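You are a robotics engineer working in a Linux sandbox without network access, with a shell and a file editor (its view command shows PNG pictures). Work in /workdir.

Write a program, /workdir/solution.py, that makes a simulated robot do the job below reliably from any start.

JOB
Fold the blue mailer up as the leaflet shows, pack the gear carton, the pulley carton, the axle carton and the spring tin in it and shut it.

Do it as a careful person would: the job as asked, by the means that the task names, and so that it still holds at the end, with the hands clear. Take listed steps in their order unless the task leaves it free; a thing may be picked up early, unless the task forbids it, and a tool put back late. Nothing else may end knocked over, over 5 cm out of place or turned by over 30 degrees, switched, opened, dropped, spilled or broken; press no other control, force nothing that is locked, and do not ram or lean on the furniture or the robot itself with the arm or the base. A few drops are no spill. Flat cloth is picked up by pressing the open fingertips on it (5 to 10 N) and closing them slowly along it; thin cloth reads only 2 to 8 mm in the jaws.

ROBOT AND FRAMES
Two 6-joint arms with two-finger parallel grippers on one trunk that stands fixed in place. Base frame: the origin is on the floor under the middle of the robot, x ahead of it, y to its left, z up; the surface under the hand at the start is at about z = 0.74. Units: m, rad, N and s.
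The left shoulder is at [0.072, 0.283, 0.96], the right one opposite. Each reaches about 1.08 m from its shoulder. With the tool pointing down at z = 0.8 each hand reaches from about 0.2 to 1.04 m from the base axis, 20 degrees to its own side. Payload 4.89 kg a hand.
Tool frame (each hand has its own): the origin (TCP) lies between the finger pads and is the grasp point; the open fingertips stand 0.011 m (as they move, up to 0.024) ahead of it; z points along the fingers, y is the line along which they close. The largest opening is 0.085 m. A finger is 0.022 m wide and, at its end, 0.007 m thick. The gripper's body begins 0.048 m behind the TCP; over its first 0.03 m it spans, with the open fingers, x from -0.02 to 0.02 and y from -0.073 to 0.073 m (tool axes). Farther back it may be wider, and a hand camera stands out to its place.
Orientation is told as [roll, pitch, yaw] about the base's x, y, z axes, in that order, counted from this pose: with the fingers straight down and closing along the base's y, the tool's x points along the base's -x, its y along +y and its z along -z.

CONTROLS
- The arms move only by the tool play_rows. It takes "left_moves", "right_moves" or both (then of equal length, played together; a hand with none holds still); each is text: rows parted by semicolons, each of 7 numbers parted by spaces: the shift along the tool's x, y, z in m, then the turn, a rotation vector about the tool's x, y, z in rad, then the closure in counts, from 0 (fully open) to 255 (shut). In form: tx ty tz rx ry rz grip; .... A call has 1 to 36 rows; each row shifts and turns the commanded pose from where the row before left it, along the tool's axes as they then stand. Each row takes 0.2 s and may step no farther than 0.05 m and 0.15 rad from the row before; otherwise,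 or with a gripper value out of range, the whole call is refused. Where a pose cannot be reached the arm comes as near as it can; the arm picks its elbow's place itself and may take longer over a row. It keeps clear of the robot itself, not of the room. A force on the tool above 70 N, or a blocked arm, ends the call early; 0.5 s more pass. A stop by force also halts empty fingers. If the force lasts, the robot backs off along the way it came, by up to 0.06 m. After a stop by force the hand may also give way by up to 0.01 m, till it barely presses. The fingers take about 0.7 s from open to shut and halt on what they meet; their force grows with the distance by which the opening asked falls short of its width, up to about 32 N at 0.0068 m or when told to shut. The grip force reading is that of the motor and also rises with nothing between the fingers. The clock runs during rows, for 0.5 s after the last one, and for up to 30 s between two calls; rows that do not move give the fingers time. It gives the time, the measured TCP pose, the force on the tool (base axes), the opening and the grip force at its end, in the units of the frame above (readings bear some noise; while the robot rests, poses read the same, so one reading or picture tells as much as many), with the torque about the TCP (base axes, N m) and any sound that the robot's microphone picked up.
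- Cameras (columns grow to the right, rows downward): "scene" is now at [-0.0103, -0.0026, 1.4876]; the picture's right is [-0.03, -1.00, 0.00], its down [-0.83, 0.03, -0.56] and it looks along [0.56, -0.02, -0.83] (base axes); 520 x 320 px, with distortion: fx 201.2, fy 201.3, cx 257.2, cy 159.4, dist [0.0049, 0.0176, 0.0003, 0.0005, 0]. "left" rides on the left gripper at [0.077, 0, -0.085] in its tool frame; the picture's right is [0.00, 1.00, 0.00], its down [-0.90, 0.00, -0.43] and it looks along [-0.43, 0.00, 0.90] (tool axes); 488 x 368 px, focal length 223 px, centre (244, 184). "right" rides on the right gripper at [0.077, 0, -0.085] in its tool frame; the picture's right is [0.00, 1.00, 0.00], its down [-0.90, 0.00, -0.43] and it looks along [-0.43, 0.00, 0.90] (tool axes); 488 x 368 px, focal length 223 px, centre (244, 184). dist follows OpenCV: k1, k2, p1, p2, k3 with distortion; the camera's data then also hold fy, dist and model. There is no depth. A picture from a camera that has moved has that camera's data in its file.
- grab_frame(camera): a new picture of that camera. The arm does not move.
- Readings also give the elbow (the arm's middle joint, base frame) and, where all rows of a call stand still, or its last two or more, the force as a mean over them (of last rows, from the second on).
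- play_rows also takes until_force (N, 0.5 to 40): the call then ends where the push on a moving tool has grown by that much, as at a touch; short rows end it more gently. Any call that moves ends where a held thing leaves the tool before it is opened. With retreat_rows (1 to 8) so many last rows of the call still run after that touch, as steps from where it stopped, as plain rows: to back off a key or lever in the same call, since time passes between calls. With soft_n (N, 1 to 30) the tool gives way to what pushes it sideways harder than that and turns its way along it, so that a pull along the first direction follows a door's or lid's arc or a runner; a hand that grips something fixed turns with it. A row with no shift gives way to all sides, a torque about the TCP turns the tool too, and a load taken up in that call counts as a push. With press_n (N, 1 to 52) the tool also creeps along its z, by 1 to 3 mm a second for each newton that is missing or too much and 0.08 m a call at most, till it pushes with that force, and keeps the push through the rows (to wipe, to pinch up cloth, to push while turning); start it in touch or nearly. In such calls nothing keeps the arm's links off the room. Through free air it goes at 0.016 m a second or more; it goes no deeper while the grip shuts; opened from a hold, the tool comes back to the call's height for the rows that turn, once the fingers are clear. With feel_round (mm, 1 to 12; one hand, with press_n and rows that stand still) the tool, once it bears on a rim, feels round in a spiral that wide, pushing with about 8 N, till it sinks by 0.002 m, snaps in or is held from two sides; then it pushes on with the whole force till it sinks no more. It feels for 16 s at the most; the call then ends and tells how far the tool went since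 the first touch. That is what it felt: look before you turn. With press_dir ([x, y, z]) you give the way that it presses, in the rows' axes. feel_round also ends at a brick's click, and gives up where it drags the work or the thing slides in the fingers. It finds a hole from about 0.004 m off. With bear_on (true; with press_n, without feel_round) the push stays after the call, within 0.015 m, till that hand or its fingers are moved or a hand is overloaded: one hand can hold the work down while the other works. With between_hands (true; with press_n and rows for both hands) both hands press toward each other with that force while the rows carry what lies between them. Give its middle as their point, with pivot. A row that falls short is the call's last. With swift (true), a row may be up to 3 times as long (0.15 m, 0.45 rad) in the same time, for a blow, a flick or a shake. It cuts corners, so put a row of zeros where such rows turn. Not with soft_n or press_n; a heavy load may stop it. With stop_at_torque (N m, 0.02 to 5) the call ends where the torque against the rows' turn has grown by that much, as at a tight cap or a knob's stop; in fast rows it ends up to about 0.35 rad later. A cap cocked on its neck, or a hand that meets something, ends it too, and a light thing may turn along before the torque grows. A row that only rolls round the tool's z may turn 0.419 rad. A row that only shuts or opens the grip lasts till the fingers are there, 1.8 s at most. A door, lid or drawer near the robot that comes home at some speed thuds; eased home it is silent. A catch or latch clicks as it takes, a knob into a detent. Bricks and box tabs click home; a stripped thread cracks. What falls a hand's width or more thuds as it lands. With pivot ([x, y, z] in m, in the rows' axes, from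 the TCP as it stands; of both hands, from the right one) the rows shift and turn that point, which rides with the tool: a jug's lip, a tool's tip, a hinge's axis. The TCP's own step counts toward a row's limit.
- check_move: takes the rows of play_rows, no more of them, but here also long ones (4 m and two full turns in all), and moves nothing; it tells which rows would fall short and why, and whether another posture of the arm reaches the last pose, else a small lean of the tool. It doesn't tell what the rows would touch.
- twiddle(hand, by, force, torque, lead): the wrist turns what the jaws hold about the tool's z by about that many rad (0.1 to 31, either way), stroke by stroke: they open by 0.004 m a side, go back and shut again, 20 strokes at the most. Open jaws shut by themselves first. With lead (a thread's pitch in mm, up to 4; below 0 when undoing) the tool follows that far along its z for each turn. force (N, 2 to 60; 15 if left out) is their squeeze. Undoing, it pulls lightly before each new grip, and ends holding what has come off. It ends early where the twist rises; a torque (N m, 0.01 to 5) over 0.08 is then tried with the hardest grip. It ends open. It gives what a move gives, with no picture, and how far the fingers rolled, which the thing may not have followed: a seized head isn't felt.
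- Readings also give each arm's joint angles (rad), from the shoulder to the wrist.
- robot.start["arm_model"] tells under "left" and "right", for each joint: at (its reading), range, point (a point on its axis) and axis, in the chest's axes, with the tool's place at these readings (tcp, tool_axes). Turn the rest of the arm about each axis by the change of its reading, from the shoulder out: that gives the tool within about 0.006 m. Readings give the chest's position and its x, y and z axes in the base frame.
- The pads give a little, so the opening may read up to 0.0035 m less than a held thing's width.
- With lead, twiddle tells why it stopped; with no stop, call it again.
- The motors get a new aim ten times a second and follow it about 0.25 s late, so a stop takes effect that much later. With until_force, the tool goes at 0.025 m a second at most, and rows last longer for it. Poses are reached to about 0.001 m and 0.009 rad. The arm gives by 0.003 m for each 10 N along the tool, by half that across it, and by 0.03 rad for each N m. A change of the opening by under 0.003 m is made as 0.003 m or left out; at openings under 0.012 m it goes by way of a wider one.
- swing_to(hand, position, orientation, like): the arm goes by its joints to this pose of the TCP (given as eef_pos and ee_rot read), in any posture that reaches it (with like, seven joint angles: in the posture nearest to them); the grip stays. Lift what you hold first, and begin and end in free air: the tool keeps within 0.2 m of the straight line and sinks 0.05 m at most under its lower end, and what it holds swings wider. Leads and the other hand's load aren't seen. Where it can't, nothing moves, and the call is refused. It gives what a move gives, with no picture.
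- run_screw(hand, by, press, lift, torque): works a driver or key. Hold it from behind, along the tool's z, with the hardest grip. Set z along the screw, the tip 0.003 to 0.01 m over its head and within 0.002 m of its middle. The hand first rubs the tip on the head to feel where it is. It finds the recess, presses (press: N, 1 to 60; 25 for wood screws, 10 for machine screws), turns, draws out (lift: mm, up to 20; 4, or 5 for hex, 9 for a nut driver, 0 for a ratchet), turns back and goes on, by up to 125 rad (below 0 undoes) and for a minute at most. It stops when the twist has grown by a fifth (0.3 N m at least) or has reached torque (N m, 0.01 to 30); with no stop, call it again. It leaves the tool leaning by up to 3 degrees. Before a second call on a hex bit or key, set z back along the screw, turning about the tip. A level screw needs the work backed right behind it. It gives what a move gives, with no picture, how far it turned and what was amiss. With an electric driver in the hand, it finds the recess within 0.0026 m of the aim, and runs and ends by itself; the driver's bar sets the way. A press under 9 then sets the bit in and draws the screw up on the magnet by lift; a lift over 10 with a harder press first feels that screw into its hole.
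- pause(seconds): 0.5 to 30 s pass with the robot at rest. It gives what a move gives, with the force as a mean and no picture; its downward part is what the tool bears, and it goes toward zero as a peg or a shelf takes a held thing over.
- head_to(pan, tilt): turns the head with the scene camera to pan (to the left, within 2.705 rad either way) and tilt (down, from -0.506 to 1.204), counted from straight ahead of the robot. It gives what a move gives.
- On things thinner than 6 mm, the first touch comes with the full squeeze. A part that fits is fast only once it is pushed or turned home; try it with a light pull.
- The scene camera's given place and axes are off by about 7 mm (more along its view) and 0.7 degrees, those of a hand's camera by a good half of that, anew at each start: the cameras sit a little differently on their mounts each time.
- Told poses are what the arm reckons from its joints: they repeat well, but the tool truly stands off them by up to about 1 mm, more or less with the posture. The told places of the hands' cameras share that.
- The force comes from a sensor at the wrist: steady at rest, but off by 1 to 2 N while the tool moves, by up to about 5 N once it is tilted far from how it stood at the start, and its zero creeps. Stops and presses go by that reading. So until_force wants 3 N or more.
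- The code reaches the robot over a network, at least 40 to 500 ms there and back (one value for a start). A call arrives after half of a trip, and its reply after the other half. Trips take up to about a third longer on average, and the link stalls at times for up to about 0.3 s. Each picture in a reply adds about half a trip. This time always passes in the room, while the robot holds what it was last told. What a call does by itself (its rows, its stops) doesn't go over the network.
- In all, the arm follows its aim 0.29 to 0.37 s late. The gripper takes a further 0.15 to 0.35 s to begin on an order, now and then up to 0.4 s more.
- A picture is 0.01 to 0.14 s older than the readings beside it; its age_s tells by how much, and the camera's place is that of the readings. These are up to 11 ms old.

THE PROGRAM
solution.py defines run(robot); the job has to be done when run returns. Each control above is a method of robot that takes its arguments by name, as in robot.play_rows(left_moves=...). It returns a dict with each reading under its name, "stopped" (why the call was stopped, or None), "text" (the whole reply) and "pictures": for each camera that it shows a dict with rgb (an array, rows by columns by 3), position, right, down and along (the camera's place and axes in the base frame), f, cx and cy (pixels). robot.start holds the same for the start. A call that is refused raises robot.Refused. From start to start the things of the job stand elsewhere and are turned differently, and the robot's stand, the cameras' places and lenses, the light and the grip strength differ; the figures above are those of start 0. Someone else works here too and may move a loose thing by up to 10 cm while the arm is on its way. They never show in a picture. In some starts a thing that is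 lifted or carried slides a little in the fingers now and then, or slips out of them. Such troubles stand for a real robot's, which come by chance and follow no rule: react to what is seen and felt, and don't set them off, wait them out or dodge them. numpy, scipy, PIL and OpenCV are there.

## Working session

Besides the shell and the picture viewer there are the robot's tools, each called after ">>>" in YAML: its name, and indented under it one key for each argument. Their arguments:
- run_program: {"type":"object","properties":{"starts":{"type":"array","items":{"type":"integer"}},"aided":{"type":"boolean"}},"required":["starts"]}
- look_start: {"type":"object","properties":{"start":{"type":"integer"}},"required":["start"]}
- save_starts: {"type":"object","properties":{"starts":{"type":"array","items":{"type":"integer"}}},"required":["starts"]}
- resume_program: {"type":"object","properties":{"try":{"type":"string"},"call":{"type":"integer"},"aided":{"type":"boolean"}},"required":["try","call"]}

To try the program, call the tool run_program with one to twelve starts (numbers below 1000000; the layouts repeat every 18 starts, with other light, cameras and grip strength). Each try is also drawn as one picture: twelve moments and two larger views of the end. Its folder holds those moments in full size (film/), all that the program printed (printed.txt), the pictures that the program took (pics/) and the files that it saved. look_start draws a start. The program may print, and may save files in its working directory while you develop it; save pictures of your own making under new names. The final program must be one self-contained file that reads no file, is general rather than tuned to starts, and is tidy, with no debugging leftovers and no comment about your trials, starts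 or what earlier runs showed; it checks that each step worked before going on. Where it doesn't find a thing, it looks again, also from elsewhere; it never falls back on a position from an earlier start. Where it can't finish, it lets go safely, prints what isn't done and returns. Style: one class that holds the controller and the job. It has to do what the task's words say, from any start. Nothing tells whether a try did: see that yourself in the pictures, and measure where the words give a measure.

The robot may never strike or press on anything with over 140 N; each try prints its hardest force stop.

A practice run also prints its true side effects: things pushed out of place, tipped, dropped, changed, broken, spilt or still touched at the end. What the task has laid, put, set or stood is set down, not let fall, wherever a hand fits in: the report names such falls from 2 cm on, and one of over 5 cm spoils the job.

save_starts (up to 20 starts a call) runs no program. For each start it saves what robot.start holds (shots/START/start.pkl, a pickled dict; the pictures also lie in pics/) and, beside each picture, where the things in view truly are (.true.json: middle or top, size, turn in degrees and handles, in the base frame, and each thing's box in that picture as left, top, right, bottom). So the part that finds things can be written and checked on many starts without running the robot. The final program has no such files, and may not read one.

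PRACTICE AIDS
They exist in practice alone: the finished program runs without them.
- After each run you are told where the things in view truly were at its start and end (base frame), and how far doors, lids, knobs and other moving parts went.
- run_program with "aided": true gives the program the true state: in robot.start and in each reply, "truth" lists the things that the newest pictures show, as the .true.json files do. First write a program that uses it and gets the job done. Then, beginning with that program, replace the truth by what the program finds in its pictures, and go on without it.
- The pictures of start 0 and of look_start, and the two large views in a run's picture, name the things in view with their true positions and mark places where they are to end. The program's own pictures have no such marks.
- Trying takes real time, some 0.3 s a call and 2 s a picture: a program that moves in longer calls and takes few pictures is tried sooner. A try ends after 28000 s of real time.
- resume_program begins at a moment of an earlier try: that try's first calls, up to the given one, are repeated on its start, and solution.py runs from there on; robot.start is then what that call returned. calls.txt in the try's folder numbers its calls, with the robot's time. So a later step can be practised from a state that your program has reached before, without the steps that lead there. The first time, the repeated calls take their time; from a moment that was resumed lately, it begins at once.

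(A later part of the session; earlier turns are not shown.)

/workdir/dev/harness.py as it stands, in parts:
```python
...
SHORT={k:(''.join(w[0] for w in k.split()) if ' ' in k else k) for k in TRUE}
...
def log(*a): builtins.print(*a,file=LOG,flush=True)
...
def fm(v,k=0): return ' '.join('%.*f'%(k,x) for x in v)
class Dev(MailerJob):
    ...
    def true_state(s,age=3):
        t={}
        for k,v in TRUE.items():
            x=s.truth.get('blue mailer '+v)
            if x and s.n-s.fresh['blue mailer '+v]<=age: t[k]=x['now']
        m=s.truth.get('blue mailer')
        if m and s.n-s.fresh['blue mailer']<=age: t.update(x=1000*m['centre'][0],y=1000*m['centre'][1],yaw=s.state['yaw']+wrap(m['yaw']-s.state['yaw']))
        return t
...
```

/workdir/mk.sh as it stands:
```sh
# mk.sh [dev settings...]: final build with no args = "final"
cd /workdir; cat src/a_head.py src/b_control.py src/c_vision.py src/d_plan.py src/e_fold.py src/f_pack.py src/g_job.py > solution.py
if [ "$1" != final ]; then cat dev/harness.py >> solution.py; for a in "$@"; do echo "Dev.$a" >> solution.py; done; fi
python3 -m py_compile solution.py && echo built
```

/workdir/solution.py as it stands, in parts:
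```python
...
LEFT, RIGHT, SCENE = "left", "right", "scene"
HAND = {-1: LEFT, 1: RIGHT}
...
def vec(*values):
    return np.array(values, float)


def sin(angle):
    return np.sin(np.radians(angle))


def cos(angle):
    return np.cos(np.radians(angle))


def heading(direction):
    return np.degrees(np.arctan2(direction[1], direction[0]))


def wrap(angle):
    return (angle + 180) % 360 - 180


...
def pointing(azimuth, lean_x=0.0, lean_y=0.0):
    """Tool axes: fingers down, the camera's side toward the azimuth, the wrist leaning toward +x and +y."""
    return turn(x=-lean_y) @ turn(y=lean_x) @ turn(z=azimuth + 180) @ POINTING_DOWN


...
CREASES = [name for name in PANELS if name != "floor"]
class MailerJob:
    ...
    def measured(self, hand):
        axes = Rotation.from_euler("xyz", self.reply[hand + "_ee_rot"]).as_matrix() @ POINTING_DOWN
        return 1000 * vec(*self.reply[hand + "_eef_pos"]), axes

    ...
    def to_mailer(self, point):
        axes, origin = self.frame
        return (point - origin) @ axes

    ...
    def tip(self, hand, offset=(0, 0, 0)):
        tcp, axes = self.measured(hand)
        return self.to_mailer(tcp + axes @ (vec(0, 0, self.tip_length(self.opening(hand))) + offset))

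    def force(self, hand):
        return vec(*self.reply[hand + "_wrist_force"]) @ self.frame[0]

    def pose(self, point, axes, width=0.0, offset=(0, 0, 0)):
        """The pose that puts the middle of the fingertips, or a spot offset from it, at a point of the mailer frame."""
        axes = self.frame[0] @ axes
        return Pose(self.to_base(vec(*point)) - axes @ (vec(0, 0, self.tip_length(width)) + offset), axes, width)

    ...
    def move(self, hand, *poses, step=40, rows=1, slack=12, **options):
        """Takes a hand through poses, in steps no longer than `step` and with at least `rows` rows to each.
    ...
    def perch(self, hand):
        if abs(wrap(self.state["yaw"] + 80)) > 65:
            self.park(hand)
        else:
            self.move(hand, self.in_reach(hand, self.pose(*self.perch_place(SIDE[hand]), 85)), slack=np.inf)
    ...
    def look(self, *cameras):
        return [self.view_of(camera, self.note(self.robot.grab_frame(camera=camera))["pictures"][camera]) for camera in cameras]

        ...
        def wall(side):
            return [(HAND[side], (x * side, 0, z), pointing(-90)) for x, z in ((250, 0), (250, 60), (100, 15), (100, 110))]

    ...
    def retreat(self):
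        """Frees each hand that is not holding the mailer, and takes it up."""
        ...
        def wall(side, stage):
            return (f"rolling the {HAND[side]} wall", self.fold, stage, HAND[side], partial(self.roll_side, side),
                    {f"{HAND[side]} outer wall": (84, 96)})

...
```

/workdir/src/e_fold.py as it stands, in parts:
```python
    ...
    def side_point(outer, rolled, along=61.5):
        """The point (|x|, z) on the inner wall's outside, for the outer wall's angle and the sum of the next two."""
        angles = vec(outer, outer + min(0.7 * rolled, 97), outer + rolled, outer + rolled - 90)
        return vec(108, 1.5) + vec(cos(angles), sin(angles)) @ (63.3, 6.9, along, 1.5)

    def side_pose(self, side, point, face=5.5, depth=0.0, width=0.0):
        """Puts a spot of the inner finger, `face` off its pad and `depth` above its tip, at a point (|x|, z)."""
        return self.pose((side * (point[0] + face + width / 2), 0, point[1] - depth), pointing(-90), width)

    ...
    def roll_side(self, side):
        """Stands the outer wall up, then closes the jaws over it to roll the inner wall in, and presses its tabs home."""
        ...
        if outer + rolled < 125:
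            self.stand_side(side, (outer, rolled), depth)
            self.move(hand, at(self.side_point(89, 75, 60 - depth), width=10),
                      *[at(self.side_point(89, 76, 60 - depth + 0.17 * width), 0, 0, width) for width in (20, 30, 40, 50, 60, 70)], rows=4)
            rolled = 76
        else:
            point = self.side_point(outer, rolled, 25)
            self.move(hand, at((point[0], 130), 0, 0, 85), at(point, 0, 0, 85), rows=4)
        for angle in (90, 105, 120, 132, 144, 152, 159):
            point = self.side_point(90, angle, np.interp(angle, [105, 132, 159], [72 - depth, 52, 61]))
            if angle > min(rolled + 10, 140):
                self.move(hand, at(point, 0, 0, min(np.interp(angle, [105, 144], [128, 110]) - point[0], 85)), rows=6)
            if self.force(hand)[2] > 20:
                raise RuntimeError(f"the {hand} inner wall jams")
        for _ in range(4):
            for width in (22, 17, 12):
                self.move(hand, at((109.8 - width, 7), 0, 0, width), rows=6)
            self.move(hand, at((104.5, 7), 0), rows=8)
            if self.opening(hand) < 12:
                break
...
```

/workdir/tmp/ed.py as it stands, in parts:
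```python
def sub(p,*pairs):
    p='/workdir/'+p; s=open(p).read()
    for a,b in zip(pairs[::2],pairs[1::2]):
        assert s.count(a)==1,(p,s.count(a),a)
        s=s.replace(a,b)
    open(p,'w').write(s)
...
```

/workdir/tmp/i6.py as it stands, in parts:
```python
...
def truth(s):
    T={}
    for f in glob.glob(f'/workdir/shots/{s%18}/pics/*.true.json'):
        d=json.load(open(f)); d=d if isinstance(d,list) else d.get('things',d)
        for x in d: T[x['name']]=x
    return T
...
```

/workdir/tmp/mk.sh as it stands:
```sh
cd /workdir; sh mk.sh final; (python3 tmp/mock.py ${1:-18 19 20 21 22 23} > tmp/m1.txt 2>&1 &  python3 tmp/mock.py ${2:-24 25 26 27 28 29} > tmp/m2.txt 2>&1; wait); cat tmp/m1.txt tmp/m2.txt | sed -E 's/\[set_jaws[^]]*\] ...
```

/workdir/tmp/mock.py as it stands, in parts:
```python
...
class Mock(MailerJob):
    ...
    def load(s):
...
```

```bash
cd /workdir; python3 - <<'E'
exec(open('/workdir/tmp/ed.py').read())
sub('src/e_fold.py',"""        for angle in (90, 105, 120, 132, 144, 152, 159):
""","""        for angle, outside in ((90, 128), (105, 128), (106, 115), (120, 113), (132, 111.5), (144, 110), (152, 110), (159, 110)):
""","min(np.interp(angle, [105, 144], [128, 110]) - point[0], 85)","min(outside - point[0], 85)")
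E
cat > dev/exp_170.py <<'E'

def setup(robot):
    J=Dev(robot); c=pickle.load(open('/workdir/runs/059_start158/ck10.pkl','rb')); robot.start.update(c['start'])
    for k in('table','items','table_colour'): setattr(J,k,c[k])
    J.state={k:(0.0 if isinstance(k,tuple) else v) for k,v in c['state'].items()}
    J.holds={LEFT:30}; J.stage='right side'; J.n=298
    tcp,axes=J.measured(RIGHT); J.state.update(yaw=wrap(heading(axes[:,0])+90),z=739.8)
    want=J.side_pose(1,J.side_point(89,76,51.9),0,0,70); d=tcp-want.tcp; J.state['x']+=d[0]; J.state['y']+=d[1]
    J.goal[RIGHT]=J.goal[RIGHT]._replace(width=70); J.goal[LEFT]=J.goal[LEFT]._replace(width=0)
    log('EST',fm([J.state[k] for k in('x','y','yaw')],1),'dz',d[2],'left tip',fm(J.tip(LEFT),1))
    return J
def show(J,tag=''):
    J.look(SCENE,RIGHT); t=J.true_state(); g=lambda n:fm(J.to_mailer(1000*vec(*J.truth[n]['centre'])),0) if n in J.truth else '-'
    log('  T',tag,' '.join('%s=%.0f'%(SHORT.get(k,k),v) for k,v in t.items() if k[:5]=='right' or k in('front','back','lid','yaw')),'| m',g('blue mailer'),'ow',g('blue mailer right outer wall'),'iw',g('blue mailer right inner wall'),'F',fm(J.force(RIGHT)))
    return t
def roll(J,plan):
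    for angle,outside in plan:
        point=J.side_point(90,angle,np.interp(angle,[105,132,159],[52,52,61]))
        J.move(RIGHT,J.side_pose(1,point,0,0,min(outside-point[0],85)),rows=6); f=J.force(RIGHT)[2]; show(J,'%d/%d'%(angle,outside))
        if f>20: log('JAM'); return False
    return True
def watch(J):
    play=J.play
    def p(paths,**o):
        st=play(paths,**o)
        if RIGHT in paths and J.tip(RIGHT)[0]<140 and 12<J.tip(RIGHT)[2]<100: r=dict(J.reply); show(J)
        return st
    J.play=p
def again(J):
    J.retreat(); J.perch(RIGHT); t=show(J,'rest'); J.state.update({k:v for k,v in t.items() if k in CREASES}); watch(J); J.roll_side(1)
def run(robot):
    J=setup(robot); show(J,'start')
    try: BODY(J)
    except RuntimeError as e: log('ERR',e)
    except Exception: log('CRASH',traceback.format_exc())
    show(J,'END')
E
cat > dev/b4.py <<'E'
def BODY(J):
    roll(J,((90,128),(105,128),(120,121.1),(132,115.5))); again(J)
E
sh mk.sh; cat dev/exp_170.py dev/b4.py >> solution.py; python3 -m py_compile solution.py
```

```text
built
```

>>> resume_program:
  try: "060_start170"
  call: 298
  aided: true

```text
start 170: the program ran to its end; ended at 652 s after 33 calls; force stops 0; side effects: mailer front is still touched; picture: runs/061_start170/film.png
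truly, at the start (base frame, m): blue mailer middle [0.39, -0.136, 0.741], turned -113.0 degrees; gear carton middle [0.251, 0.169, 0.749], turned 71.0 degrees; blue mailer inside top [0.394, -0.138, 0.743], turned -113.0 degrees; pulley carton middle [0.673, 0.103, 0.749], turned 31.0 degrees; axle carton middle [0.564, 0.102, 0.748], turned 127.0 degrees; spring tin middle [0.371, 0.161, 0.749], turned -112.0 degrees; leaflet middle [0.792, -0.182, 0.873], turned -90.0 degrees; blue mailer tuck flap middle [0.641, -0.243, 0.741], turned to -0.0 degrees (shut 90.0, open 0.0); blue mailer lid middle [0.56, -0.208, 0.741], turned to -0.0 degrees (shut 90.0, open 0.0); blue mailer right lid wing middle [0.514, -0.32, 0.741], turned to 0.0 degrees (shut 90.0, open 0.0); blue mailer left lid wing middle [0.608, -0.098, 0.741], turned to 0.0 degrees (shut 90.0, open 0.0); blue mailer back wall middle [0.476, -0.173, 0.741], turned to -0.0 degrees (shut 90.0, open 0.0); blue mailer right back ear middle [0.423, -0.294, 0.741], turned to 0.0 degrees (shut 90.0, open 0.0); blue mailer left inner wall middle [0.472, 0.056, 0.741], turned to 0.0 degrees (shut 90.0, open 0.0); blue mailer left back ear middle [0.526, -0.05, 0.741], turned to 0.0 degrees (shut 90.0, open 0.0); blue mailer left wall top middle [0.458, 0.025, 0.741], turned to 0.0 degrees (shut 90.0, open 0.0)
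truly, at the end (base frame, m): blue mailer middle [0.442, -0.13, 0.742], turned -90.0 degrees; gear carton middle [0.251, 0.169, 0.749], turned 71.0 degrees; blue mailer inside top [0.446, -0.13, 0.743], turned -90.0 degrees; pulley carton middle [0.673, 0.103, 0.749], turned 31.0 degrees; axle carton middle [0.564, 0.102, 0.748], turned 127.0 degrees; spring tin middle [0.371, 0.161, 0.749], turned -112.0 degrees; blue mailer front wall middle [0.38, -0.129, 0.773], turned to 90.1 degrees (shut 90.0, open 0.0); blue mailer left front ear middle [0.408, -0.024, 0.772], turned to 89.5 degrees (shut 90.0, open 0.0); blue mailer right wall top middle [0.441, -0.288, 0.783], turned to 65.4 degrees (shut 90.0, open 0.0); blue mailer left wall top middle [0.442, -0.024, 0.805], turned to 92.8 degrees (shut 90.0, open 0.0); blue mailer left inner wall middle [0.442, -0.028, 0.773], turned to 86.6 degrees (shut 90.0, open 0.0); blue mailer left outer wall middle [0.442, -0.021, 0.773], turned to 89.6 degrees (shut 90.0, open 0.0); blue mailer right outer wall middle [0.441, -0.263, 0.761], turned to 36.4 degrees (shut 90.0, open 0.0); blue mailer right inner wall middle [0.441, -0.278, 0.815], turned to 6.1 degrees (shut 90.0, open 0.0); blue mailer left back ear middle [0.477, -0.025, 0.773], turned to 89.5 degrees (shut 90.0, open 0.0); blue mailer right front ear middle [0.407, -0.236, 0.772], turned to 86.9 degrees (shut 90.0, open 0.0)
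truly, parts that move: blue mailer tuck flap turns from 90 (shut) to 0 (open) degrees: -0 at the start, -0 to -0 on the way, -0 at the end; blue mailer lid turns from 90 (shut) to 0 (open) degrees: -0 at the start, -26.5 to 30.6 on the way, -6.8 at the end; blue mailer right lid wing turns from 90 (shut) to 0 (open) degrees: 0 at the start, -0.4 to 0.4 on the way, -0.2 at the end; blue mailer left lid wing turns from 90 (shut) to 0 (open) degrees: 0 at the start, -0.6 to 6 on the way, -0.2 at the end; blue mailer back wall turns from 90 (shut) to 0 (open) degrees: -0 at the start, -1.5 to 152.5 on the way, 88.3 at the end; blue mailer right back ear turns from 90 (shut) to 0 (open) degrees: 0 at the start, -19.6 to 148.2 on the way, 86.2 at the end; blue mailer left inner wall turns from 90 (shut) to 0 (open) degrees: 0 at the start, 0 to 100.7 on the way, 86.6 at the end; blue mailer left back ear turns from 90 (shut) to 0 (open) degrees: 0 at the start, -45 to 151 on the way, 89.5 at the end
```

```bash
cd /workdir; cut -c1-190 runs/061_start170/log.txt | grep -v "^#.*\(retreat\|perch\|set_jaws\)"
```

```text
EST 441.4 -127.9 -90.1 dz -0.5581578110022747 left tip -41.0 -60.9 35.7
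  T start front=90 rfe=87 rbe=86 row=50 rr=70 riw=11 rw=-0 yaw=-90 | m 1 -0 2 ow 130 -0 26 iw 127 -0 79 F 1 0 0
#301 roll R 89.7 -0.8 69.8 e 0.8 -0.8 0.1 F 1 0 2 w79 o 2 -3 28 
  T 90/128 front=90 rfe=87 rbe=86 row=39 rr=87 riw=13 rw=-0 yaw=-90 | m 1 -0 2 ow 134 -0 22 iw 131 -0 67 F 1 0 2
#304 roll R 90.2 -0.9 55.1 e 0.8 -0.9 -0.3 F 1 1 1 w79 o -0 -4 30 
  T 105/128 front=90 rfe=87 rbe=86 row=30 rr=108 riw=13 yaw=-90 | m 1 1 2 ow 137 -0 17 iw 132 -0 53 F 1 1 1
#307 roll R 93.0 -0.4 51.4 e 4.1 -0.4 9.5 F 13 -7 27 w69 o -1 -3 29 
  T 120/121 front=90 rfe=96 rbe=95 row=30 rr=119 riw=3 yaw=-90 | m 1 1 1 ow 137 -0 17 iw 131 -0 51 F 13 -7 27
JAM
   ! right hand out of reach, approached as far as the arm can: row 1 (row 1: the arm can't take that pose from this posture; short by 0.0 m and 0.052 rad)
  T rest front=90 back=88 lid=-7 rfe=87 riw=6 rw=-0 yaw=-90 | m 1 1 2 ow 137 -0 17 iw 149 -0 75 F 1 -0 1
#316 p R 256.3 0.0 116.7 e -4.1 0.0 -13.3 F 0 -0 -1 w0 o -2 -3 29 
#317 p R 251.7 -0.3 12.1 e -4.7 -0.3 -12.9 F 1 -1 0 w0 o -1 -3 30 
#318 p R 251.9 -0.4 -0.2 e -4.5 -0.4 5.8 F 0 -0 0 w0 o -2 -2 28 
#319 p R 247.0 -0.1 -0.3 e -4.5 -0.1 0.4 F 3 -2 1 w0 o -2 -3 29 
#320 p R 246.1 0.2 -0.3 e -4.2 0.2 0.4 F 3 -1 2 w0 o -2 -2 29 
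#321 p R 245.0 0.1 -0.4 e -4.2 0.1 0.3 F 2 -1 2 w0 o 0 -2 28 
#322 p R 242.7 -0.1 -0.4 e -4.7 -0.1 0.3 F 2 -1 1 w0 o -2 -2 29 
#323 p R 241.3 0.2 -0.3 e -4.3 0.2 0.4 F 2 -1 2 w0 o 0 -2 28 
#324 p R 238.8 -0.3 -0.2 e -5.0 -0.3 0.5 F 2 1 2 w0 o -1 -2 27 
#325 p R 237.6 -0.2 -0.1 e -4.4 -0.2 0.6 F 2 -1 2 w0 o -2 -2 29 
#326 p R 235.9 0.1 -0.4 e -4.3 0.1 0.3 F 2 -0 3 w0 o -2 -2 29 
#327 p R 234.2 0.4 -0.3 e -4.2 0.4 0.4 F 2 -1 3 w0 o 1 -2 28 
#328 p R 232.1 0.3 -0.4 e -4.5 0.3 0.3 F 2 -0 3 w0 o -2 -2 29 
#329 p R 230.4 0.3 -0.4 e -4.4 0.3 0.3 F 2 -2 4 w0 o 1 -2 28 
ERR the fingertip did not meet the card's edge
  T END front=90 rfe=87 row=36 rr=65 riw=6 yaw=-90 | m 2 1 2 ow 135 -0 21 iw 150 -0 75 F 2 -2 4
```

```bash
cd /workdir; diff -r tmp/src_060 src | head -40; cp -r src tmp/src_061exp; cp tmp/src_060/*.py src/; sh mk.sh final; cmp solution.py runs/060_start168/solution.py && echo same; wc solution.py; grep -n "def stand_side" -A75 solution.py
```

```text
diff -r tmp/src_060/e_fold.py src/e_fold.py
258c258
<         for angle in (90, 105, 120, 132, 144, 152, 159):
---
>         for angle, outside in ((90, 128), (105, 128), (106, 115), (120, 113), (132, 111.5), (144, 110), (152, 110), (159, 110)):
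261c261
<                 self.move(hand, at(point, 0, 0, min(np.interp(angle, [105, 144], [128, 110]) - point[0], 85)), rows=6)
---
>                 self.move(hand, at(point, 0, 0, min(outside - point[0], 85)), rows=6)
built
same
 1670 11307 95852 solution.py
1180:    def stand_side(self, side, start, depth):
1181-        """The back of the shut finger, `depth` below the side's edge, rolls along the inner wall and stands the outer wall up."""
1182-        def at(outer, rolled):
1183-            along, *spot = ((61.5, 11.5, depth), (71 - depth, 11.5, 9.5), (60 - depth, 5.5, 0))[np.searchsorted((90, 122), outer + rolled)]
1184-            return self.side_pose(side, self.side_point(outer, rolled, along), *spot)
1185-
1186-        hand, height = HAND[side], self.to_mailer(at(*start).tcp)[2] - self.tip_length(0)
1187-        path = ((3, 27), (6, 35), (10, 43), (14, 51), (18, 59), (22, 68), (30, 70), (40, 70), (50, 70),
1188-                (60, 72), (70, 72), (80, 72), (86, 72), (91, 72))
1189-        self.move(hand, self.side_pose(side, (250, height)))
1190-        self.move(hand, at(*start), *[at(*angles) for angles in path if sum(angles) > sum(start) + 4], step=10)
1191-
1192-    def roll_side(self, side):
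1193-        """Stands the outer wall up, then closes the jaws over it to roll the inner wall in, and presses its tabs home."""
1194-        hand, axes, clicks, at = HAND[side], pointing(-90), self.clicks, partial(self.side_pose, side)
1195-        outer, rolled = self.state[f"{hand} outer wall"], self.state[f"{hand} rim"] + self.state[f"{hand} inner wall"]
1196-        height = self.side_point(outer, rolled)[1]
1197-        self.move(hand, at((255, 130)))
1198-        if height < 20:
1199-            self.crease_side(side, height / 1.15 if height > 5 else 0)
1200-        if height < 24:
1201-            outer, rolled = 0, 21
1202-        depth = np.clip(height - 4, 20, 30)
1203-        self.expected = {f"{hand} outer wall": 89.6, f"{hand} rim": 92, f"{hand} inner wall": 87}
1204-        if outer + rolled < 125:
1205-            self.stand_side(side, (outer, rolled), depth)
1206-            self.move(hand, at(self.side_point(89, 75, 60 - depth), width=10),
1207-                      *[at(self.side_point(89, 76, 60 - depth + 0.17 * width), 0, 0, width) for width in (20, 30, 40, 50, 60, 70)], rows=4)
1208-            rolled = 76
1209-        else:
1210-            point = self.side_point(outer, rolled, 25)
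1211-            self.move(hand, at((point[0], 130), 0, 0, 85), at(point, 0, 0, 85), rows=4)
1212-        for angle in (90, 105, 120, 132, 144, 152, 159):
1213-            point = self.side_point(90, angle, np.interp(angle, [105, 132, 159], [72 - depth, 52, 61]))
1214-            if angle > min(rolled + 10, 140):
1215-                self.move(hand, at(point, 0, 0, min(np.interp(angle, [105, 144], [128, 110]) - point[0], 85)), rows=6)
1216-            if self.force(hand)[2] > 20:
1217-                raise RuntimeError(f"the {hand} inner wall jams")
1218-        for _ in range(4):
1219-            for width in (22, 17, 12):
1220-                self.move(hand, at((109.8 - width, 7), 0, 0, width), rows=6)
1221-            self.move(hand, at((104.5, 7), 0), rows=8)
1222-            if self.opening(hand) < 12:
1223-                break
1224-        self.move(hand, self.pose((104.5 * side, 0, 7), axes, 30), rows=5)
1225-        self.move(hand, self.pose((104.5 * side, 0, 110), axes, 30))
1226-        for press in (10.5, 15):
1227-            self.move(hand, self.pose((101 * side, 0, 100), axes), self.pose((101 * side, 0, 76), axes), rows=4)
1228-            self.touch_down(hand)
1229-            self.shift(hand, (0, 0, -press), step=1)
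1230-            self.rise(hand, 120)
1231-            if self.clicks >= clicks + 2:
1232-                return
1233-        raise RuntimeError(f"the tabs of the {hand} wall did not click home")
1234-
1235-    # ---------------------------------------------------------------- the lid
1236-
1237-    def on_lid(self, lid, x, up, forward=0.0):
1238-        """A point given from the lid's crease, along the lid and out of its inner face, for its lean from upright."""
1239-        crease = self.card_point("back", 0, 124.5)
1240-        return vec(x, crease[1] - up * sin(lid) - forward * cos(lid), crease[2] + up * cos(lid) - forward * sin(lid))
1241-
1242-    def lid_lean(self):
1243-        return self.state["back"] + self.state["lid"] - 90
1244-
1245-    def fold_wing(self, side):
1246-        """One finger pushes the wing round; then the jaws squeeze wing and lid together."""
1247-        hand, lid = HAND[side], max(self.lid_lean(), 1)
1248-        axes, front = turn(x=lid) @ pointing(90 + 90 * side, 62 * side), turn(x=lid) @ (0, -1, 0)
1249-        facing = np.sign(axes[:, 1] @ front)
1250-        corners = np.array([(a * x, facing * y, -z) for x, y, z in ((11, 0, 0), (11, 5.5, 0), (7.5, 12, 9.5)) for a in (1, -1)])
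1251-
1252-        def at(x, forward, width, back_off=0.0):
1253-            return self.pose(self.on_lid(lid, side * x, 50, forward) - back_off * axes[:, 2], axes, width, (0, facing * width / 2, 0))
1254-
1255-        def on_wing(fold, radius, width, give=0.0):
```

```bash
cd /workdir; grep -n "def side_point" -A45 solution.py | head -70; grep -n "def pose" -A16 solution.py; grep -n "def pointing" -A8 solution.py; grep -n "^def turn" -A6 solution.py; grep -n "def move" -A45 solution.py; cat dev/exp_170.py; cat dev/b4.py; cat mk.sh; grep -n "roll_side" -B3 -A3 solution.py | tail -30
```

```text
1151:    def side_point(outer, rolled, along=61.5):
1152-        """The point (|x|, z) on the inner wall's outside, for the outer wall's angle and the sum of the next two."""
1153-        angles = vec(outer, outer + min(0.7 * rolled, 97), outer + rolled, outer + rolled - 90)
1154-        return vec(108, 1.5) + vec(cos(angles), sin(angles)) @ (63.3, 6.9, along, 1.5)
1155-
1156-    def side_pose(self, side, point, face=5.5, depth=0.0, width=0.0):
1157-        """Puts a spot of the inner finger, `face` off its pad and `depth` above its tip, at a point (|x|, z)."""
1158-        return self.pose((side * (point[0] + face + width / 2), 0, point[1] - depth), pointing(-90), width)
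1159-
1160-    def crease_side(self, side, start):
1161-        """Lifts the side's edge by friction and creases it, so that it stays high enough for a finger to get under it."""
1162-        hand, inward, at = HAND[side], vec(-side, 0, 0), partial(self.side_pose, side)
1163-        self.expected = {f"{hand} rim": 13, f"{hand} inner wall": 4}
1164-        ground = self.land(hand, ((256.5 if start else 250.5) * side, 0), pointing(-90), (0, 0, 0))
1165-        self.feel_edge(hand, inward, 6)
1166-        error = side * self.tip(hand)[0] - 244.5
1167-        if abs(error) < 3.5:
1168-            self.state["x"], self.state["y"], _ = self.to_base(-error * inward)
1169-        grip = vec(side * self.tip(hand)[0] - 5.5, ground) - self.side_point(0, start)
1170-        self.move(hand, *[at(self.side_point(outer, rolled) + grip + (-2.5, 1)) for outer, rolled in (
1171-            (1, 2), (2, 5), (3, 9), (3, 14), (3, 20), (3, 27), (3, 34), (3, 42), (3, 50)) if rolled > start])
1172-        self.pause(1.5)
1173-        bearing = self.force(hand)
1174-        self.pause(4.5)
1175-        self.move(hand, *[at(self.side_point(3, rolled) + grip + (0, 1.5)) for rolled in (40, 30, 20)], at((247, 22)), step=10)
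1176-        self.pause(1)
1177-        if (self.force(hand) - bearing) @ inward < 1:
1178-            raise RuntimeError(f"the edge of the {hand} side slipped off the fingertip")
1179-
1180-    def stand_side(self, side, start, depth):
1181-        """The back of the shut finger, `depth` below the side's edge, rolls along the inner wall and stands the outer wall up."""
1182-        def at(outer, rolled):
1183-            along, *spot = ((61.5, 11.5, depth), (71 - depth, 11.5, 9.5), (60 - depth, 5.5, 0))[np.searchsorted((90, 122), outer + rolled)]
1184-            return self.side_pose(side, self.side_point(outer, rolled, along), *spot)
1185-
1186-        hand, height = HAND[side], self.to_mailer(at(*start).tcp)[2] - self.tip_length(0)
1187-        path = ((3, 27), (6, 35), (10, 43), (14, 51), (18, 59), (22, 68), (30, 70), (40, 70), (50, 70),
1188-                (60, 72), (70, 72), (80, 72), (86, 72), (91, 72))
1189-        self.move(hand, self.side_pose(side, (250, height)))
1190-        self.move(hand, at(*start), *[at(*angles) for angles in path if sum(angles) > sum(start) + 4], step=10)
1191-
1192-    def roll_side(self, side):
1193-        """Stands the outer wall up, then closes the jaws over it to roll the inner wall in, and presses its tabs home."""
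1194-        hand, axes, clicks, at = HAND[side], pointing(-90), self.clicks, partial(self.side_pose, side)
1195-        outer, rolled = self.state[f"{hand} outer wall"], self.state[f"{hand} rim"] + self.state[f"{hand} inner wall"]
1196-        height = self.side_point(outer, rolled)[1]
163:    def pose(self, point, axes, width=0.0, offset=(0, 0, 0)):
164-        """The pose that puts the middle of the fingertips, or a spot offset from it, at a point of the mailer frame."""
165-        axes = self.frame[0] @ axes
166-        return Pose(self.to_base(vec(*point)) - axes @ (vec(0, 0, self.tip_length(width)) + offset), axes, width)
167-
168-    def leeway(self, hand, tcp, axes):
169-        """About how far the tool may stray from here before the arm is at a limit or meets the robot."""
170-        side, wrist = SIDE[hand], tcp - 242 * axes[:, 2]
171-        x, y, z = np.moveaxis(wrist - self.shoulder(hand), -1, 0)
172-        span = np.hypot(x, y)
173-        ahead = np.sqrt(np.maximum(span ** 2 - 133 ** 2, 1))
174-        swing = np.degrees(np.arctan2(y, x) - side * np.arctan2(133, ahead))
175-        pitch = np.degrees(np.arctan2(axes[0, 2] * cos(swing) + axes[1, 2] * sin(swing), -axes[2, 2]))
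176-        stretch = np.hypot(ahead - 100 * cos(pitch), z - 100 * sin(pitch))
177-        outward = cos(pitch) * (axes[0, 0] * cos(swing) + axes[1, 0] * sin(swing)) + sin(pitch) * axes[2, 0]
178-        roll_left = np.degrees(np.arccos(np.clip(outward, -1, 1))) - 5
179-        from_other = np.linalg.norm((wrist - self.shoulder(HAND[-side]))[..., :2], axis=-1)
72:def pointing(azimuth, lean_x=0.0, lean_y=0.0):
73-    """Tool axes: fingers down, the camera's side toward the azimuth, the wrist leaning toward +x and +y."""
74-    return turn(x=-lean_y) @ turn(y=lean_x) @ turn(z=azimuth + 180) @ POINTING_DOWN
75-
76-
77-def cut_panels():
78-    """The blank: name -> (parent, point on the crease, axis of the crease, outline)."""
79-    def mirrored(half):
80-        return half + [(-x, y) for x, y in reversed(half)]
67:def turn(x=0.0, y=0.0, z=0.0):
68-    """The rotation matrix of a rotation vector."""
69-    return cv2.Rodrigues(np.radians(vec(x, y, z)))[0]
70-
71-
72-def pointing(azimuth, lean_x=0.0, lean_y=0.0):
73-    """Tool axes: fingers down, the camera's side toward the azimuth, the wrist leaning toward +x and +y."""
229:    def move(self, hand, *poses, step=40, rows=1, slack=12, **options):
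230-        """Takes a hand through poses, in steps no longer than `step` and with at least `rows` rows to each.
231-
232-        At the end of its range the hand may fall short by `slack`; if it misses by more, later plans keep a wider margin.
233-        """
234-        def rows_through(targets):
235-            return [row for a, b in zip([self.goal[hand], *targets], targets) for row in self.between(hand, a, b, step, rows)]
236-
237-        path, restarts = rows_through(poses), 0
238-        while path:
239-            part, path = path[:36], path[36:]
240-            stopped = self.play({hand: part}, **options)
241-            if not stopped:
242-                continue
243-            self.settle(hand)
244-            restarts += 1
245-            if "held thing" in stopped and restarts < 6:
246-                rest = part[min(int(re.search(r"row (\d+)", stopped)[1]), len(part)) - 1:]
247-                path = rows_through(rest[:1]) + rest[1:] + path
248-            elif stopped == "out of reach" and np.linalg.norm(self.goal[hand].tcp - part[-1].tcp) < slack and restarts < 6:
249-                path = rows_through(path[:1]) + path[1:]
250-            else:
251-                self.margin += 15 * (stopped == "out of reach")
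252-                raise RuntimeError(f"the {hand} hand did not get through: {stopped}")
253-
254-    def settle(self, hand):
255-        """Takes the measured pose as the commanded one."""
256-        self.goal[hand] = Pose(*self.measured(hand), self.goal[hand].width)
257-
258-    def shift(self, hand, by, **options):
259-        self.move(hand, self.goal[hand]._replace(tcp=self.goal[hand].tcp + self.frame[0] @ by), **options)
260-
261-    def set_jaws(self, hand, width, rows=4):
262-        self.move(hand, self.goal[hand]._replace(width=width), rows=rows)
263-
264-    def pause(self, seconds):
265-        self.note(self.robot.pause(seconds=seconds))
266-
267-    def touch_down(self, hand, depth=25, force=4, step=3.0):
268-        """Lowers the hand till it touches; gives the height of the fingertips."""
269-        start = self.goal[hand]
270-        path = self.between(hand, start, start._replace(tcp=start.tcp - (0, 0, depth)), step, 1)
271-        stopped = self.play({hand: path}, until_force=force)
272-        if "as much as was asked" in stopped:
273-            self.goal[hand] = start._replace(tcp=vec(*start.tcp[:2], self.measured(hand)[0][2]))
274-        elif stopped:

def setup(robot):
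    J=Dev(robot); c=pickle.load(open('/workdir/runs/059_start158/ck10.pkl','rb')); robot.start.update(c['start'])
    for k in('table','items','table_colour'): setattr(J,k,c[k])
    J.state={k:(0.0 if isinstance(k,tuple) else v) for k,v in c['state'].items()}
    J.holds={LEFT:30}; J.stage='right side'; J.n=298
    tcp,axes=J.measured(RIGHT); J.state.update(yaw=wrap(heading(axes[:,0])+90),z=739.8)
    want=J.side_pose(1,J.side_point(89,76,51.9),0,0,70); d=tcp-want.tcp; J.state['x']+=d[0]; J.state['y']+=d[1]
    J.goal[RIGHT]=J.goal[RIGHT]._replace(width=70); J.goal[LEFT]=J.goal[LEFT]._replace(width=0)
    log('EST',fm([J.state[k] for k in('x','y','yaw')],1),'dz',d[2],'left tip',fm(J.tip(LEFT),1))
    return J
def show(J,tag=''):
    J.look(SCENE,RIGHT); t=J.true_state(); g=lambda n:fm(J.to_mailer(1000*vec(*J.truth[n]['centre'])),0) if n in J.truth else '-'
    log('  T',tag,' '.join('%s=%.0f'%(SHORT.get(k,k),v) for k,v in t.items() if k[:5]=='right' or k in('front','back','lid','yaw')),'| m',g('blue mailer'),'ow',g('blue mailer right outer wall'),'iw',g('blue mailer right inner wall'),'F',fm(J.force(RIGHT)))
    return t
def roll(J,plan):
    for angle,outside in plan:
        point=J.side_point(90,angle,np.interp(angle,[105,132,159],[52,52,61]))
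        J.move(RIGHT,J.side_pose(1,point,0,0,min(outside-point[0],85)),rows=6); f=J.force(RIGHT)[2]; show(J,'%d/%d'%(angle,outside))
        if f>20: log('JAM'); return False
    return True
def watch(J):
    play=J.play
    def p(paths,**o):
        st=play(paths,**o)
        if RIGHT in paths and J.tip(RIGHT)[0]<140 and 12<J.tip(RIGHT)[2]<100: r=dict(J.reply); show(J)
        return st
    J.play=p
def again(J):
    J.retreat(); J.perch(RIGHT); t=show(J,'rest'); J.state.update({k:v for k,v in t.items() if k in CREASES}); watch(J); J.roll_side(1)
def run(robot):
    J=setup(robot); show(J,'start')
    try: BODY(J)
    except RuntimeError as e: log('ERR',e)
    except Exception: log('CRASH',traceback.format_exc())
    show(J,'END')
def BODY(J):
    roll(J,((90,128),(105,128),(120,121.1),(132,115.5))); again(J)
# mk.sh [dev settings...]: final build with no args = "final"
cd /workdir; cat src/a_head.py src/b_control.py src/c_vision.py src/d_plan.py src/e_fold.py src/f_pack.py src/g_job.py > solution.py
if [ "$1" != final ]; then cat dev/harness.py >> solution.py; for a in "$@"; do echo "Dev.$a" >> solution.py; done; fi
python3 -m py_compile solution.py && echo built
1189-        self.move(hand, self.side_pose(side, (250, height)))
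1190-        self.move(hand, at(*start), *[at(*angles) for angles in path if sum(angles) > sum(start) + 4], step=10)
1191-
1192:    def roll_side(self, side):
1193-        """Stands the outer wall up, then closes the jaws over it to roll the inner wall in, and presses its tabs home."""
1194-        hand, axes, clicks, at = HAND[side], pointing(-90), self.clicks, partial(self.side_pose, side)
1195-        outer, rolled = self.state[f"{hand} outer wall"], self.state[f"{hand} rim"] + self.state[f"{hand} inner wall"]
--
1632-                     {f"{HAND[side]} {wall} ear": (75, 115)}) for end, wall in ((1, "back"), (-1, "front"))]
1633-
1634-        def wall(side, stage):
1635:            return (f"rolling the {HAND[side]} wall", self.fold, stage, HAND[side], partial(self.roll_side, side),
1636-                    {f"{HAND[side]} outer wall": (84, 96)})
1637-
1638-        return [
```

```bash
cd /workdir; grep -n -i "right\|jam\|click" runs/060_start170/printed.txt | head -30; sed -n '285,345p' runs/060_start170/calls.txt | cut -c1-110
```

```text
1:Mishap in rolling the right wall: the right inner wall jams.
2:Mishap in rolling the right wall: the right inner wall jams.
3:Mishap in rolling the right wall: the right inner wall jams.
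4:Mishap in rolling the right wall: the right inner wall jams.
5:Mishap in rolling the right wall: the right inner wall jams.
6:Mishap in rolling the right wall: the tabs of the right wall did not click home.
7:Mishap in rolling the right wall: the tabs of the right wall did not click home.
8:Mishap in rolling the right wall: the tabs of the right wall did not click home.
9:Giving up: rolling the right wall did not work
10:Not done: rolling the right wall, folding the right wing, folding the left wing, creasing the tuck flap, packing the gear carton, packing the pulley carton, packing the axle carton, packing the spring tin, checking the contents, shutting the lid
285 573.6 s play_rows
286 580.5 s play_rows
287 582.0 s play_rows
288 583.0 s play_rows
289 584.0 s play_rows
290 585.0 s play_rows
291 587.6 s play_rows
292 589.8 s pause
293 595.0 s pause
294 597.4 s play_rows
295 599.0 s pause
296 600.1 s play_rows
297 606.3 s play_rows
298 614.3 s play_rows
299 616.3 s play_rows
300 618.3 s play_rows
301 621.0 s play_rows
302 624.4 s play_rows
303 625.6 s play_rows
304 627.0 s play_rows
305 629.2 s play_rows
306 630.8 s play_rows
307 632.8 s play_rows
308 633.8 s play_rows
309 636.3 s play_rows
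310 636.5 s grab_frame
311 636.7 s grab_frame
312 637.0 s grab_frame
313 640.7 s play_rows
314 643.2 s play_rows
315 643.4 s grab_frame
316 643.6 s grab_frame
317 643.9 s grab_frame
318 645.4 s grab_frame
319 645.6 s grab_frame
320 645.9 s grab_frame
321 648.6 s play_rows
322 650.8 s play_rows
323 650.9 s grab_frame
324 651.2 s grab_frame
325 651.5 s grab_frame
326 653.7 s play_rows
327 655.3 s play_rows
328 658.0 s play_rows
329 659.6 s play_rows
330 659.8 s grab_frame
331 660.0 s grab_frame
332 660.3 s grab_frame
333 662.9 s play_rows
334 664.0 s play_rows
335 669.1 s play_rows
336 676.9 s play_rows
337 678.9 s play_rows
338 680.9 s play_rows
339 682.9 s play_rows
340 685.8 s play_rows
341 687.1 s play_rows
342 688.5 s play_rows
343 690.5 s play_rows
344 692.1 s play_rows
345 694.4 s play_rows
```

```bash
cd /workdir; cat > tmp/e1.py <<'EOF'
exec(open('/workdir/tmp/ed.py').read())
sub('src/e_fold.py','''    def roll_side(self, side):
''','''    def raise_side(self, side, outer):
        """For a side that is part way up: the slanted outer finger pushes it upright, then the inner one comes down on the inner wall."""
        def at(angle, gap, lean=45, width=85, back_off=0):
            axes = pointing(-90, side * lean)
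            x, z = vec(108, 1.5) + 53 * vec(cos(angle), sin(angle)) + gap * vec(sin(angle), -cos(angle))
            return self.pose((side * x, 0, z), axes, width, (0, np.sign(side * axes[0, 1]) * width / 2, back_off))

        hand = HAND[side]
        self.move(hand, at(outer, 14, back_off=95), at(outer, 14), step=20)
        self.move(hand, *[at(angle, 2) for angle in np.linspace(outer, 90, 7)], step=8)
        self.move(hand, at(90, 2, width=60), rows=6)
        self.move(hand, *[at(90, 2, lean, 60) for lean in (36, 27, 18, 9, 0)], rows=3)

    def roll_side(self, side):
''')
sub('src/e_fold.py','''        depth = np.clip(height - 4, 20, 30)
''','''        depth, outside = np.clip(height - 4, 20, 30), 128
''')
sub('src/e_fold.py','''        if outer + rolled < 125:
''','''        if outer > 22 and 50 < rolled < 105:
            self.raise_side(side, outer)
            rolled, outside = 100, 111
        elif outer + rolled < 125:
''')
sub('src/e_fold.py','np.interp(angle, [105, 144], [128, 110])','np.interp(angle, [105, 144], [outside, 110])')
EOF
python3 tmp/e1.py; sh mk.sh; cat dev/exp_170.py >> solution.py; cat >> solution.py <<'EOF'
def BODY(J):
    roll(J,((90,128),(105,128),(120,121.1),(132,115.5)))
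    J.retreat(); J.perch(RIGHT); t=show(J,'rest'); J.state.update({k:v for k,v in t.items() if k in CREASES})
    o=t.get('right outer wall'); log('keys',[k for k in t if k[:5]=='right'])
    J.state.update({'right outer wall':36,'right rim':64,'right inner wall':7})
    play=J.play
    def p(paths,**o):
        st=play(paths,**o)
        if RIGHT in paths and J.tip(RIGHT)[0]<150 and 30<J.tip(RIGHT)[2]<100 and J.goal[RIGHT].width>40: show(J,'%d'%J.n)
        return st
    J.play=p
    J.roll_side(1); log('ROLLED',J.clicks)
EOF
python3 -m py_compile solution.py
```

```text
built
```

>>> resume_program:
  try: "060_start170"
  call: 298
  aided: true

```text
start 170: the program ran to its end; ended at 689 s after 55 calls; force stops 0; side effects: mailer front is still touched; picture: runs/062_start170/film.png
truly, at the start (base frame, m): blue mailer middle [0.39, -0.136, 0.741], turned -113.0 degrees; gear carton middle [0.251, 0.169, 0.749], turned 71.0 degrees; blue mailer inside top [0.394, -0.138, 0.743], turned -113.0 degrees; pulley carton middle [0.673, 0.103, 0.749], turned 31.0 degrees; axle carton middle [0.564, 0.102, 0.748], turned 127.0 degrees; spring tin middle [0.371, 0.161, 0.749], turned -112.0 degrees; leaflet middle [0.792, -0.182, 0.873], turned -90.0 degrees; blue mailer tuck flap middle [0.641, -0.243, 0.741], turned to -0.0 degrees (shut 90.0, open 0.0); blue mailer lid middle [0.56, -0.208, 0.741], turned to -0.0 degrees (shut 90.0, open 0.0); blue mailer right lid wing middle [0.514, -0.32, 0.741], turned to 0.0 degrees (shut 90.0, open 0.0); blue mailer left lid wing middle [0.608, -0.098, 0.741], turned to 0.0 degrees (shut 90.0, open 0.0); blue mailer back wall middle [0.476, -0.173, 0.741], turned to -0.0 degrees (shut 90.0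, open 0.0); blue mailer right back ear middle [0.423, -0.294, 0.741], turned to 0.0 degrees (shut 90.0, open 0.0); blue mailer left inner wall middle [0.472, 0.056, 0.741], turned to 0.0 degrees (shut 90.0, open 0.0); blue mailer left back ear middle [0.526, -0.05, 0.741], turned to 0.0 degrees (shut 90.0, open 0.0); blue mailer left wall top middle [0.458, 0.025, 0.741], turned to 0.0 degrees (shut 90.0, open 0.0)
truly, at the end (base frame, m): blue mailer middle [0.443, -0.128, 0.742], turned -90.0 degrees; gear carton middle [0.251, 0.169, 0.749], turned 71.0 degrees; blue mailer inside top [0.447, -0.128, 0.743], turned -90.0 degrees; pulley carton middle [0.673, 0.103, 0.749], turned 31.0 degrees; axle carton middle [0.564, 0.102, 0.748], turned 127.0 degrees; spring tin middle [0.371, 0.161, 0.749], turned -112.0 degrees; blue mailer front wall middle [0.382, -0.128, 0.773], turned to 89.9 degrees (shut 90.0, open 0.0); blue mailer right lid wing middle [0.514, -0.248, 0.865], turned to -0.2 degrees (shut 90.0, open 0.0); blue mailer right wall top middle [0.443, -0.233, 0.804], turned to 94.9 degrees (shut 90.0, open 0.0); blue mailer left wall top middle [0.443, -0.023, 0.804], turned to 92.7 degrees (shut 90.0, open 0.0); blue mailer left inner wall middle [0.443, -0.026, 0.773], turned to 86.7 degrees (shut 90.0, open 0.0); blue mailer left outer wall middle [0.443, -0.019, 0.773], turned to 89.6 degrees (shut 90.0, open 0.0); blue mailer right outer wall middle [0.444, -0.236, 0.773], turned to 89.6 degrees (shut 90.0, open 0.0); blue mailer right inner wall middle [0.443, -0.23, 0.773], turned to 85.4 degrees (shut 90.0, open 0.0); blue mailer left back ear middle [0.477, -0.023, 0.772], turned to 89.5 degrees (shut 90.0, open 0.0); blue mailer right front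 ear middle [0.409, -0.233, 0.772], turned to 89.5 degrees (shut 90.0, open 0.0)
truly, parts that move: blue mailer tuck flap turns from 90 (shut) to 0 (open) degrees: -0 at the start, -0 to -0 on the way, -0 at the end; blue mailer lid turns from 90 (shut) to 0 (open) degrees: -0 at the start, -6.8 to -0 on the way, -6.8 at the end; blue mailer right lid wing turns from 90 (shut) to 0 (open) degrees: 0 at the start, -0.2 to 0 on the way, -0.2 at the end; blue mailer left lid wing turns from 90 (shut) to 0 (open) degrees: 0 at the start, -0.2 to 0 on the way, -0.2 at the end; blue mailer back wall turns from 90 (shut) to 0 (open) degrees: -0 at the start, -0 to 89.3 on the way, 89.3 at the end; blue mailer right back ear turns from 90 (shut) to 0 (open) degrees: 0 at the start, 0 to 91.9 on the way, 89.5 at the end; blue mailer left inner wall turns from 90 (shut) to 0 (open) degrees: 0 at the start, 0 to 86.7 on the way, 86.7 at the end; blue mailer left back ear turns from 90 (shut) to 0 (open) degrees: 0 at the start, 0 to 89.5 on the way, 89.5 at the end
```

```bash
cd /workdir; cut -c1-200 runs/062_start170/printed.txt
```

```text
(no output)
```

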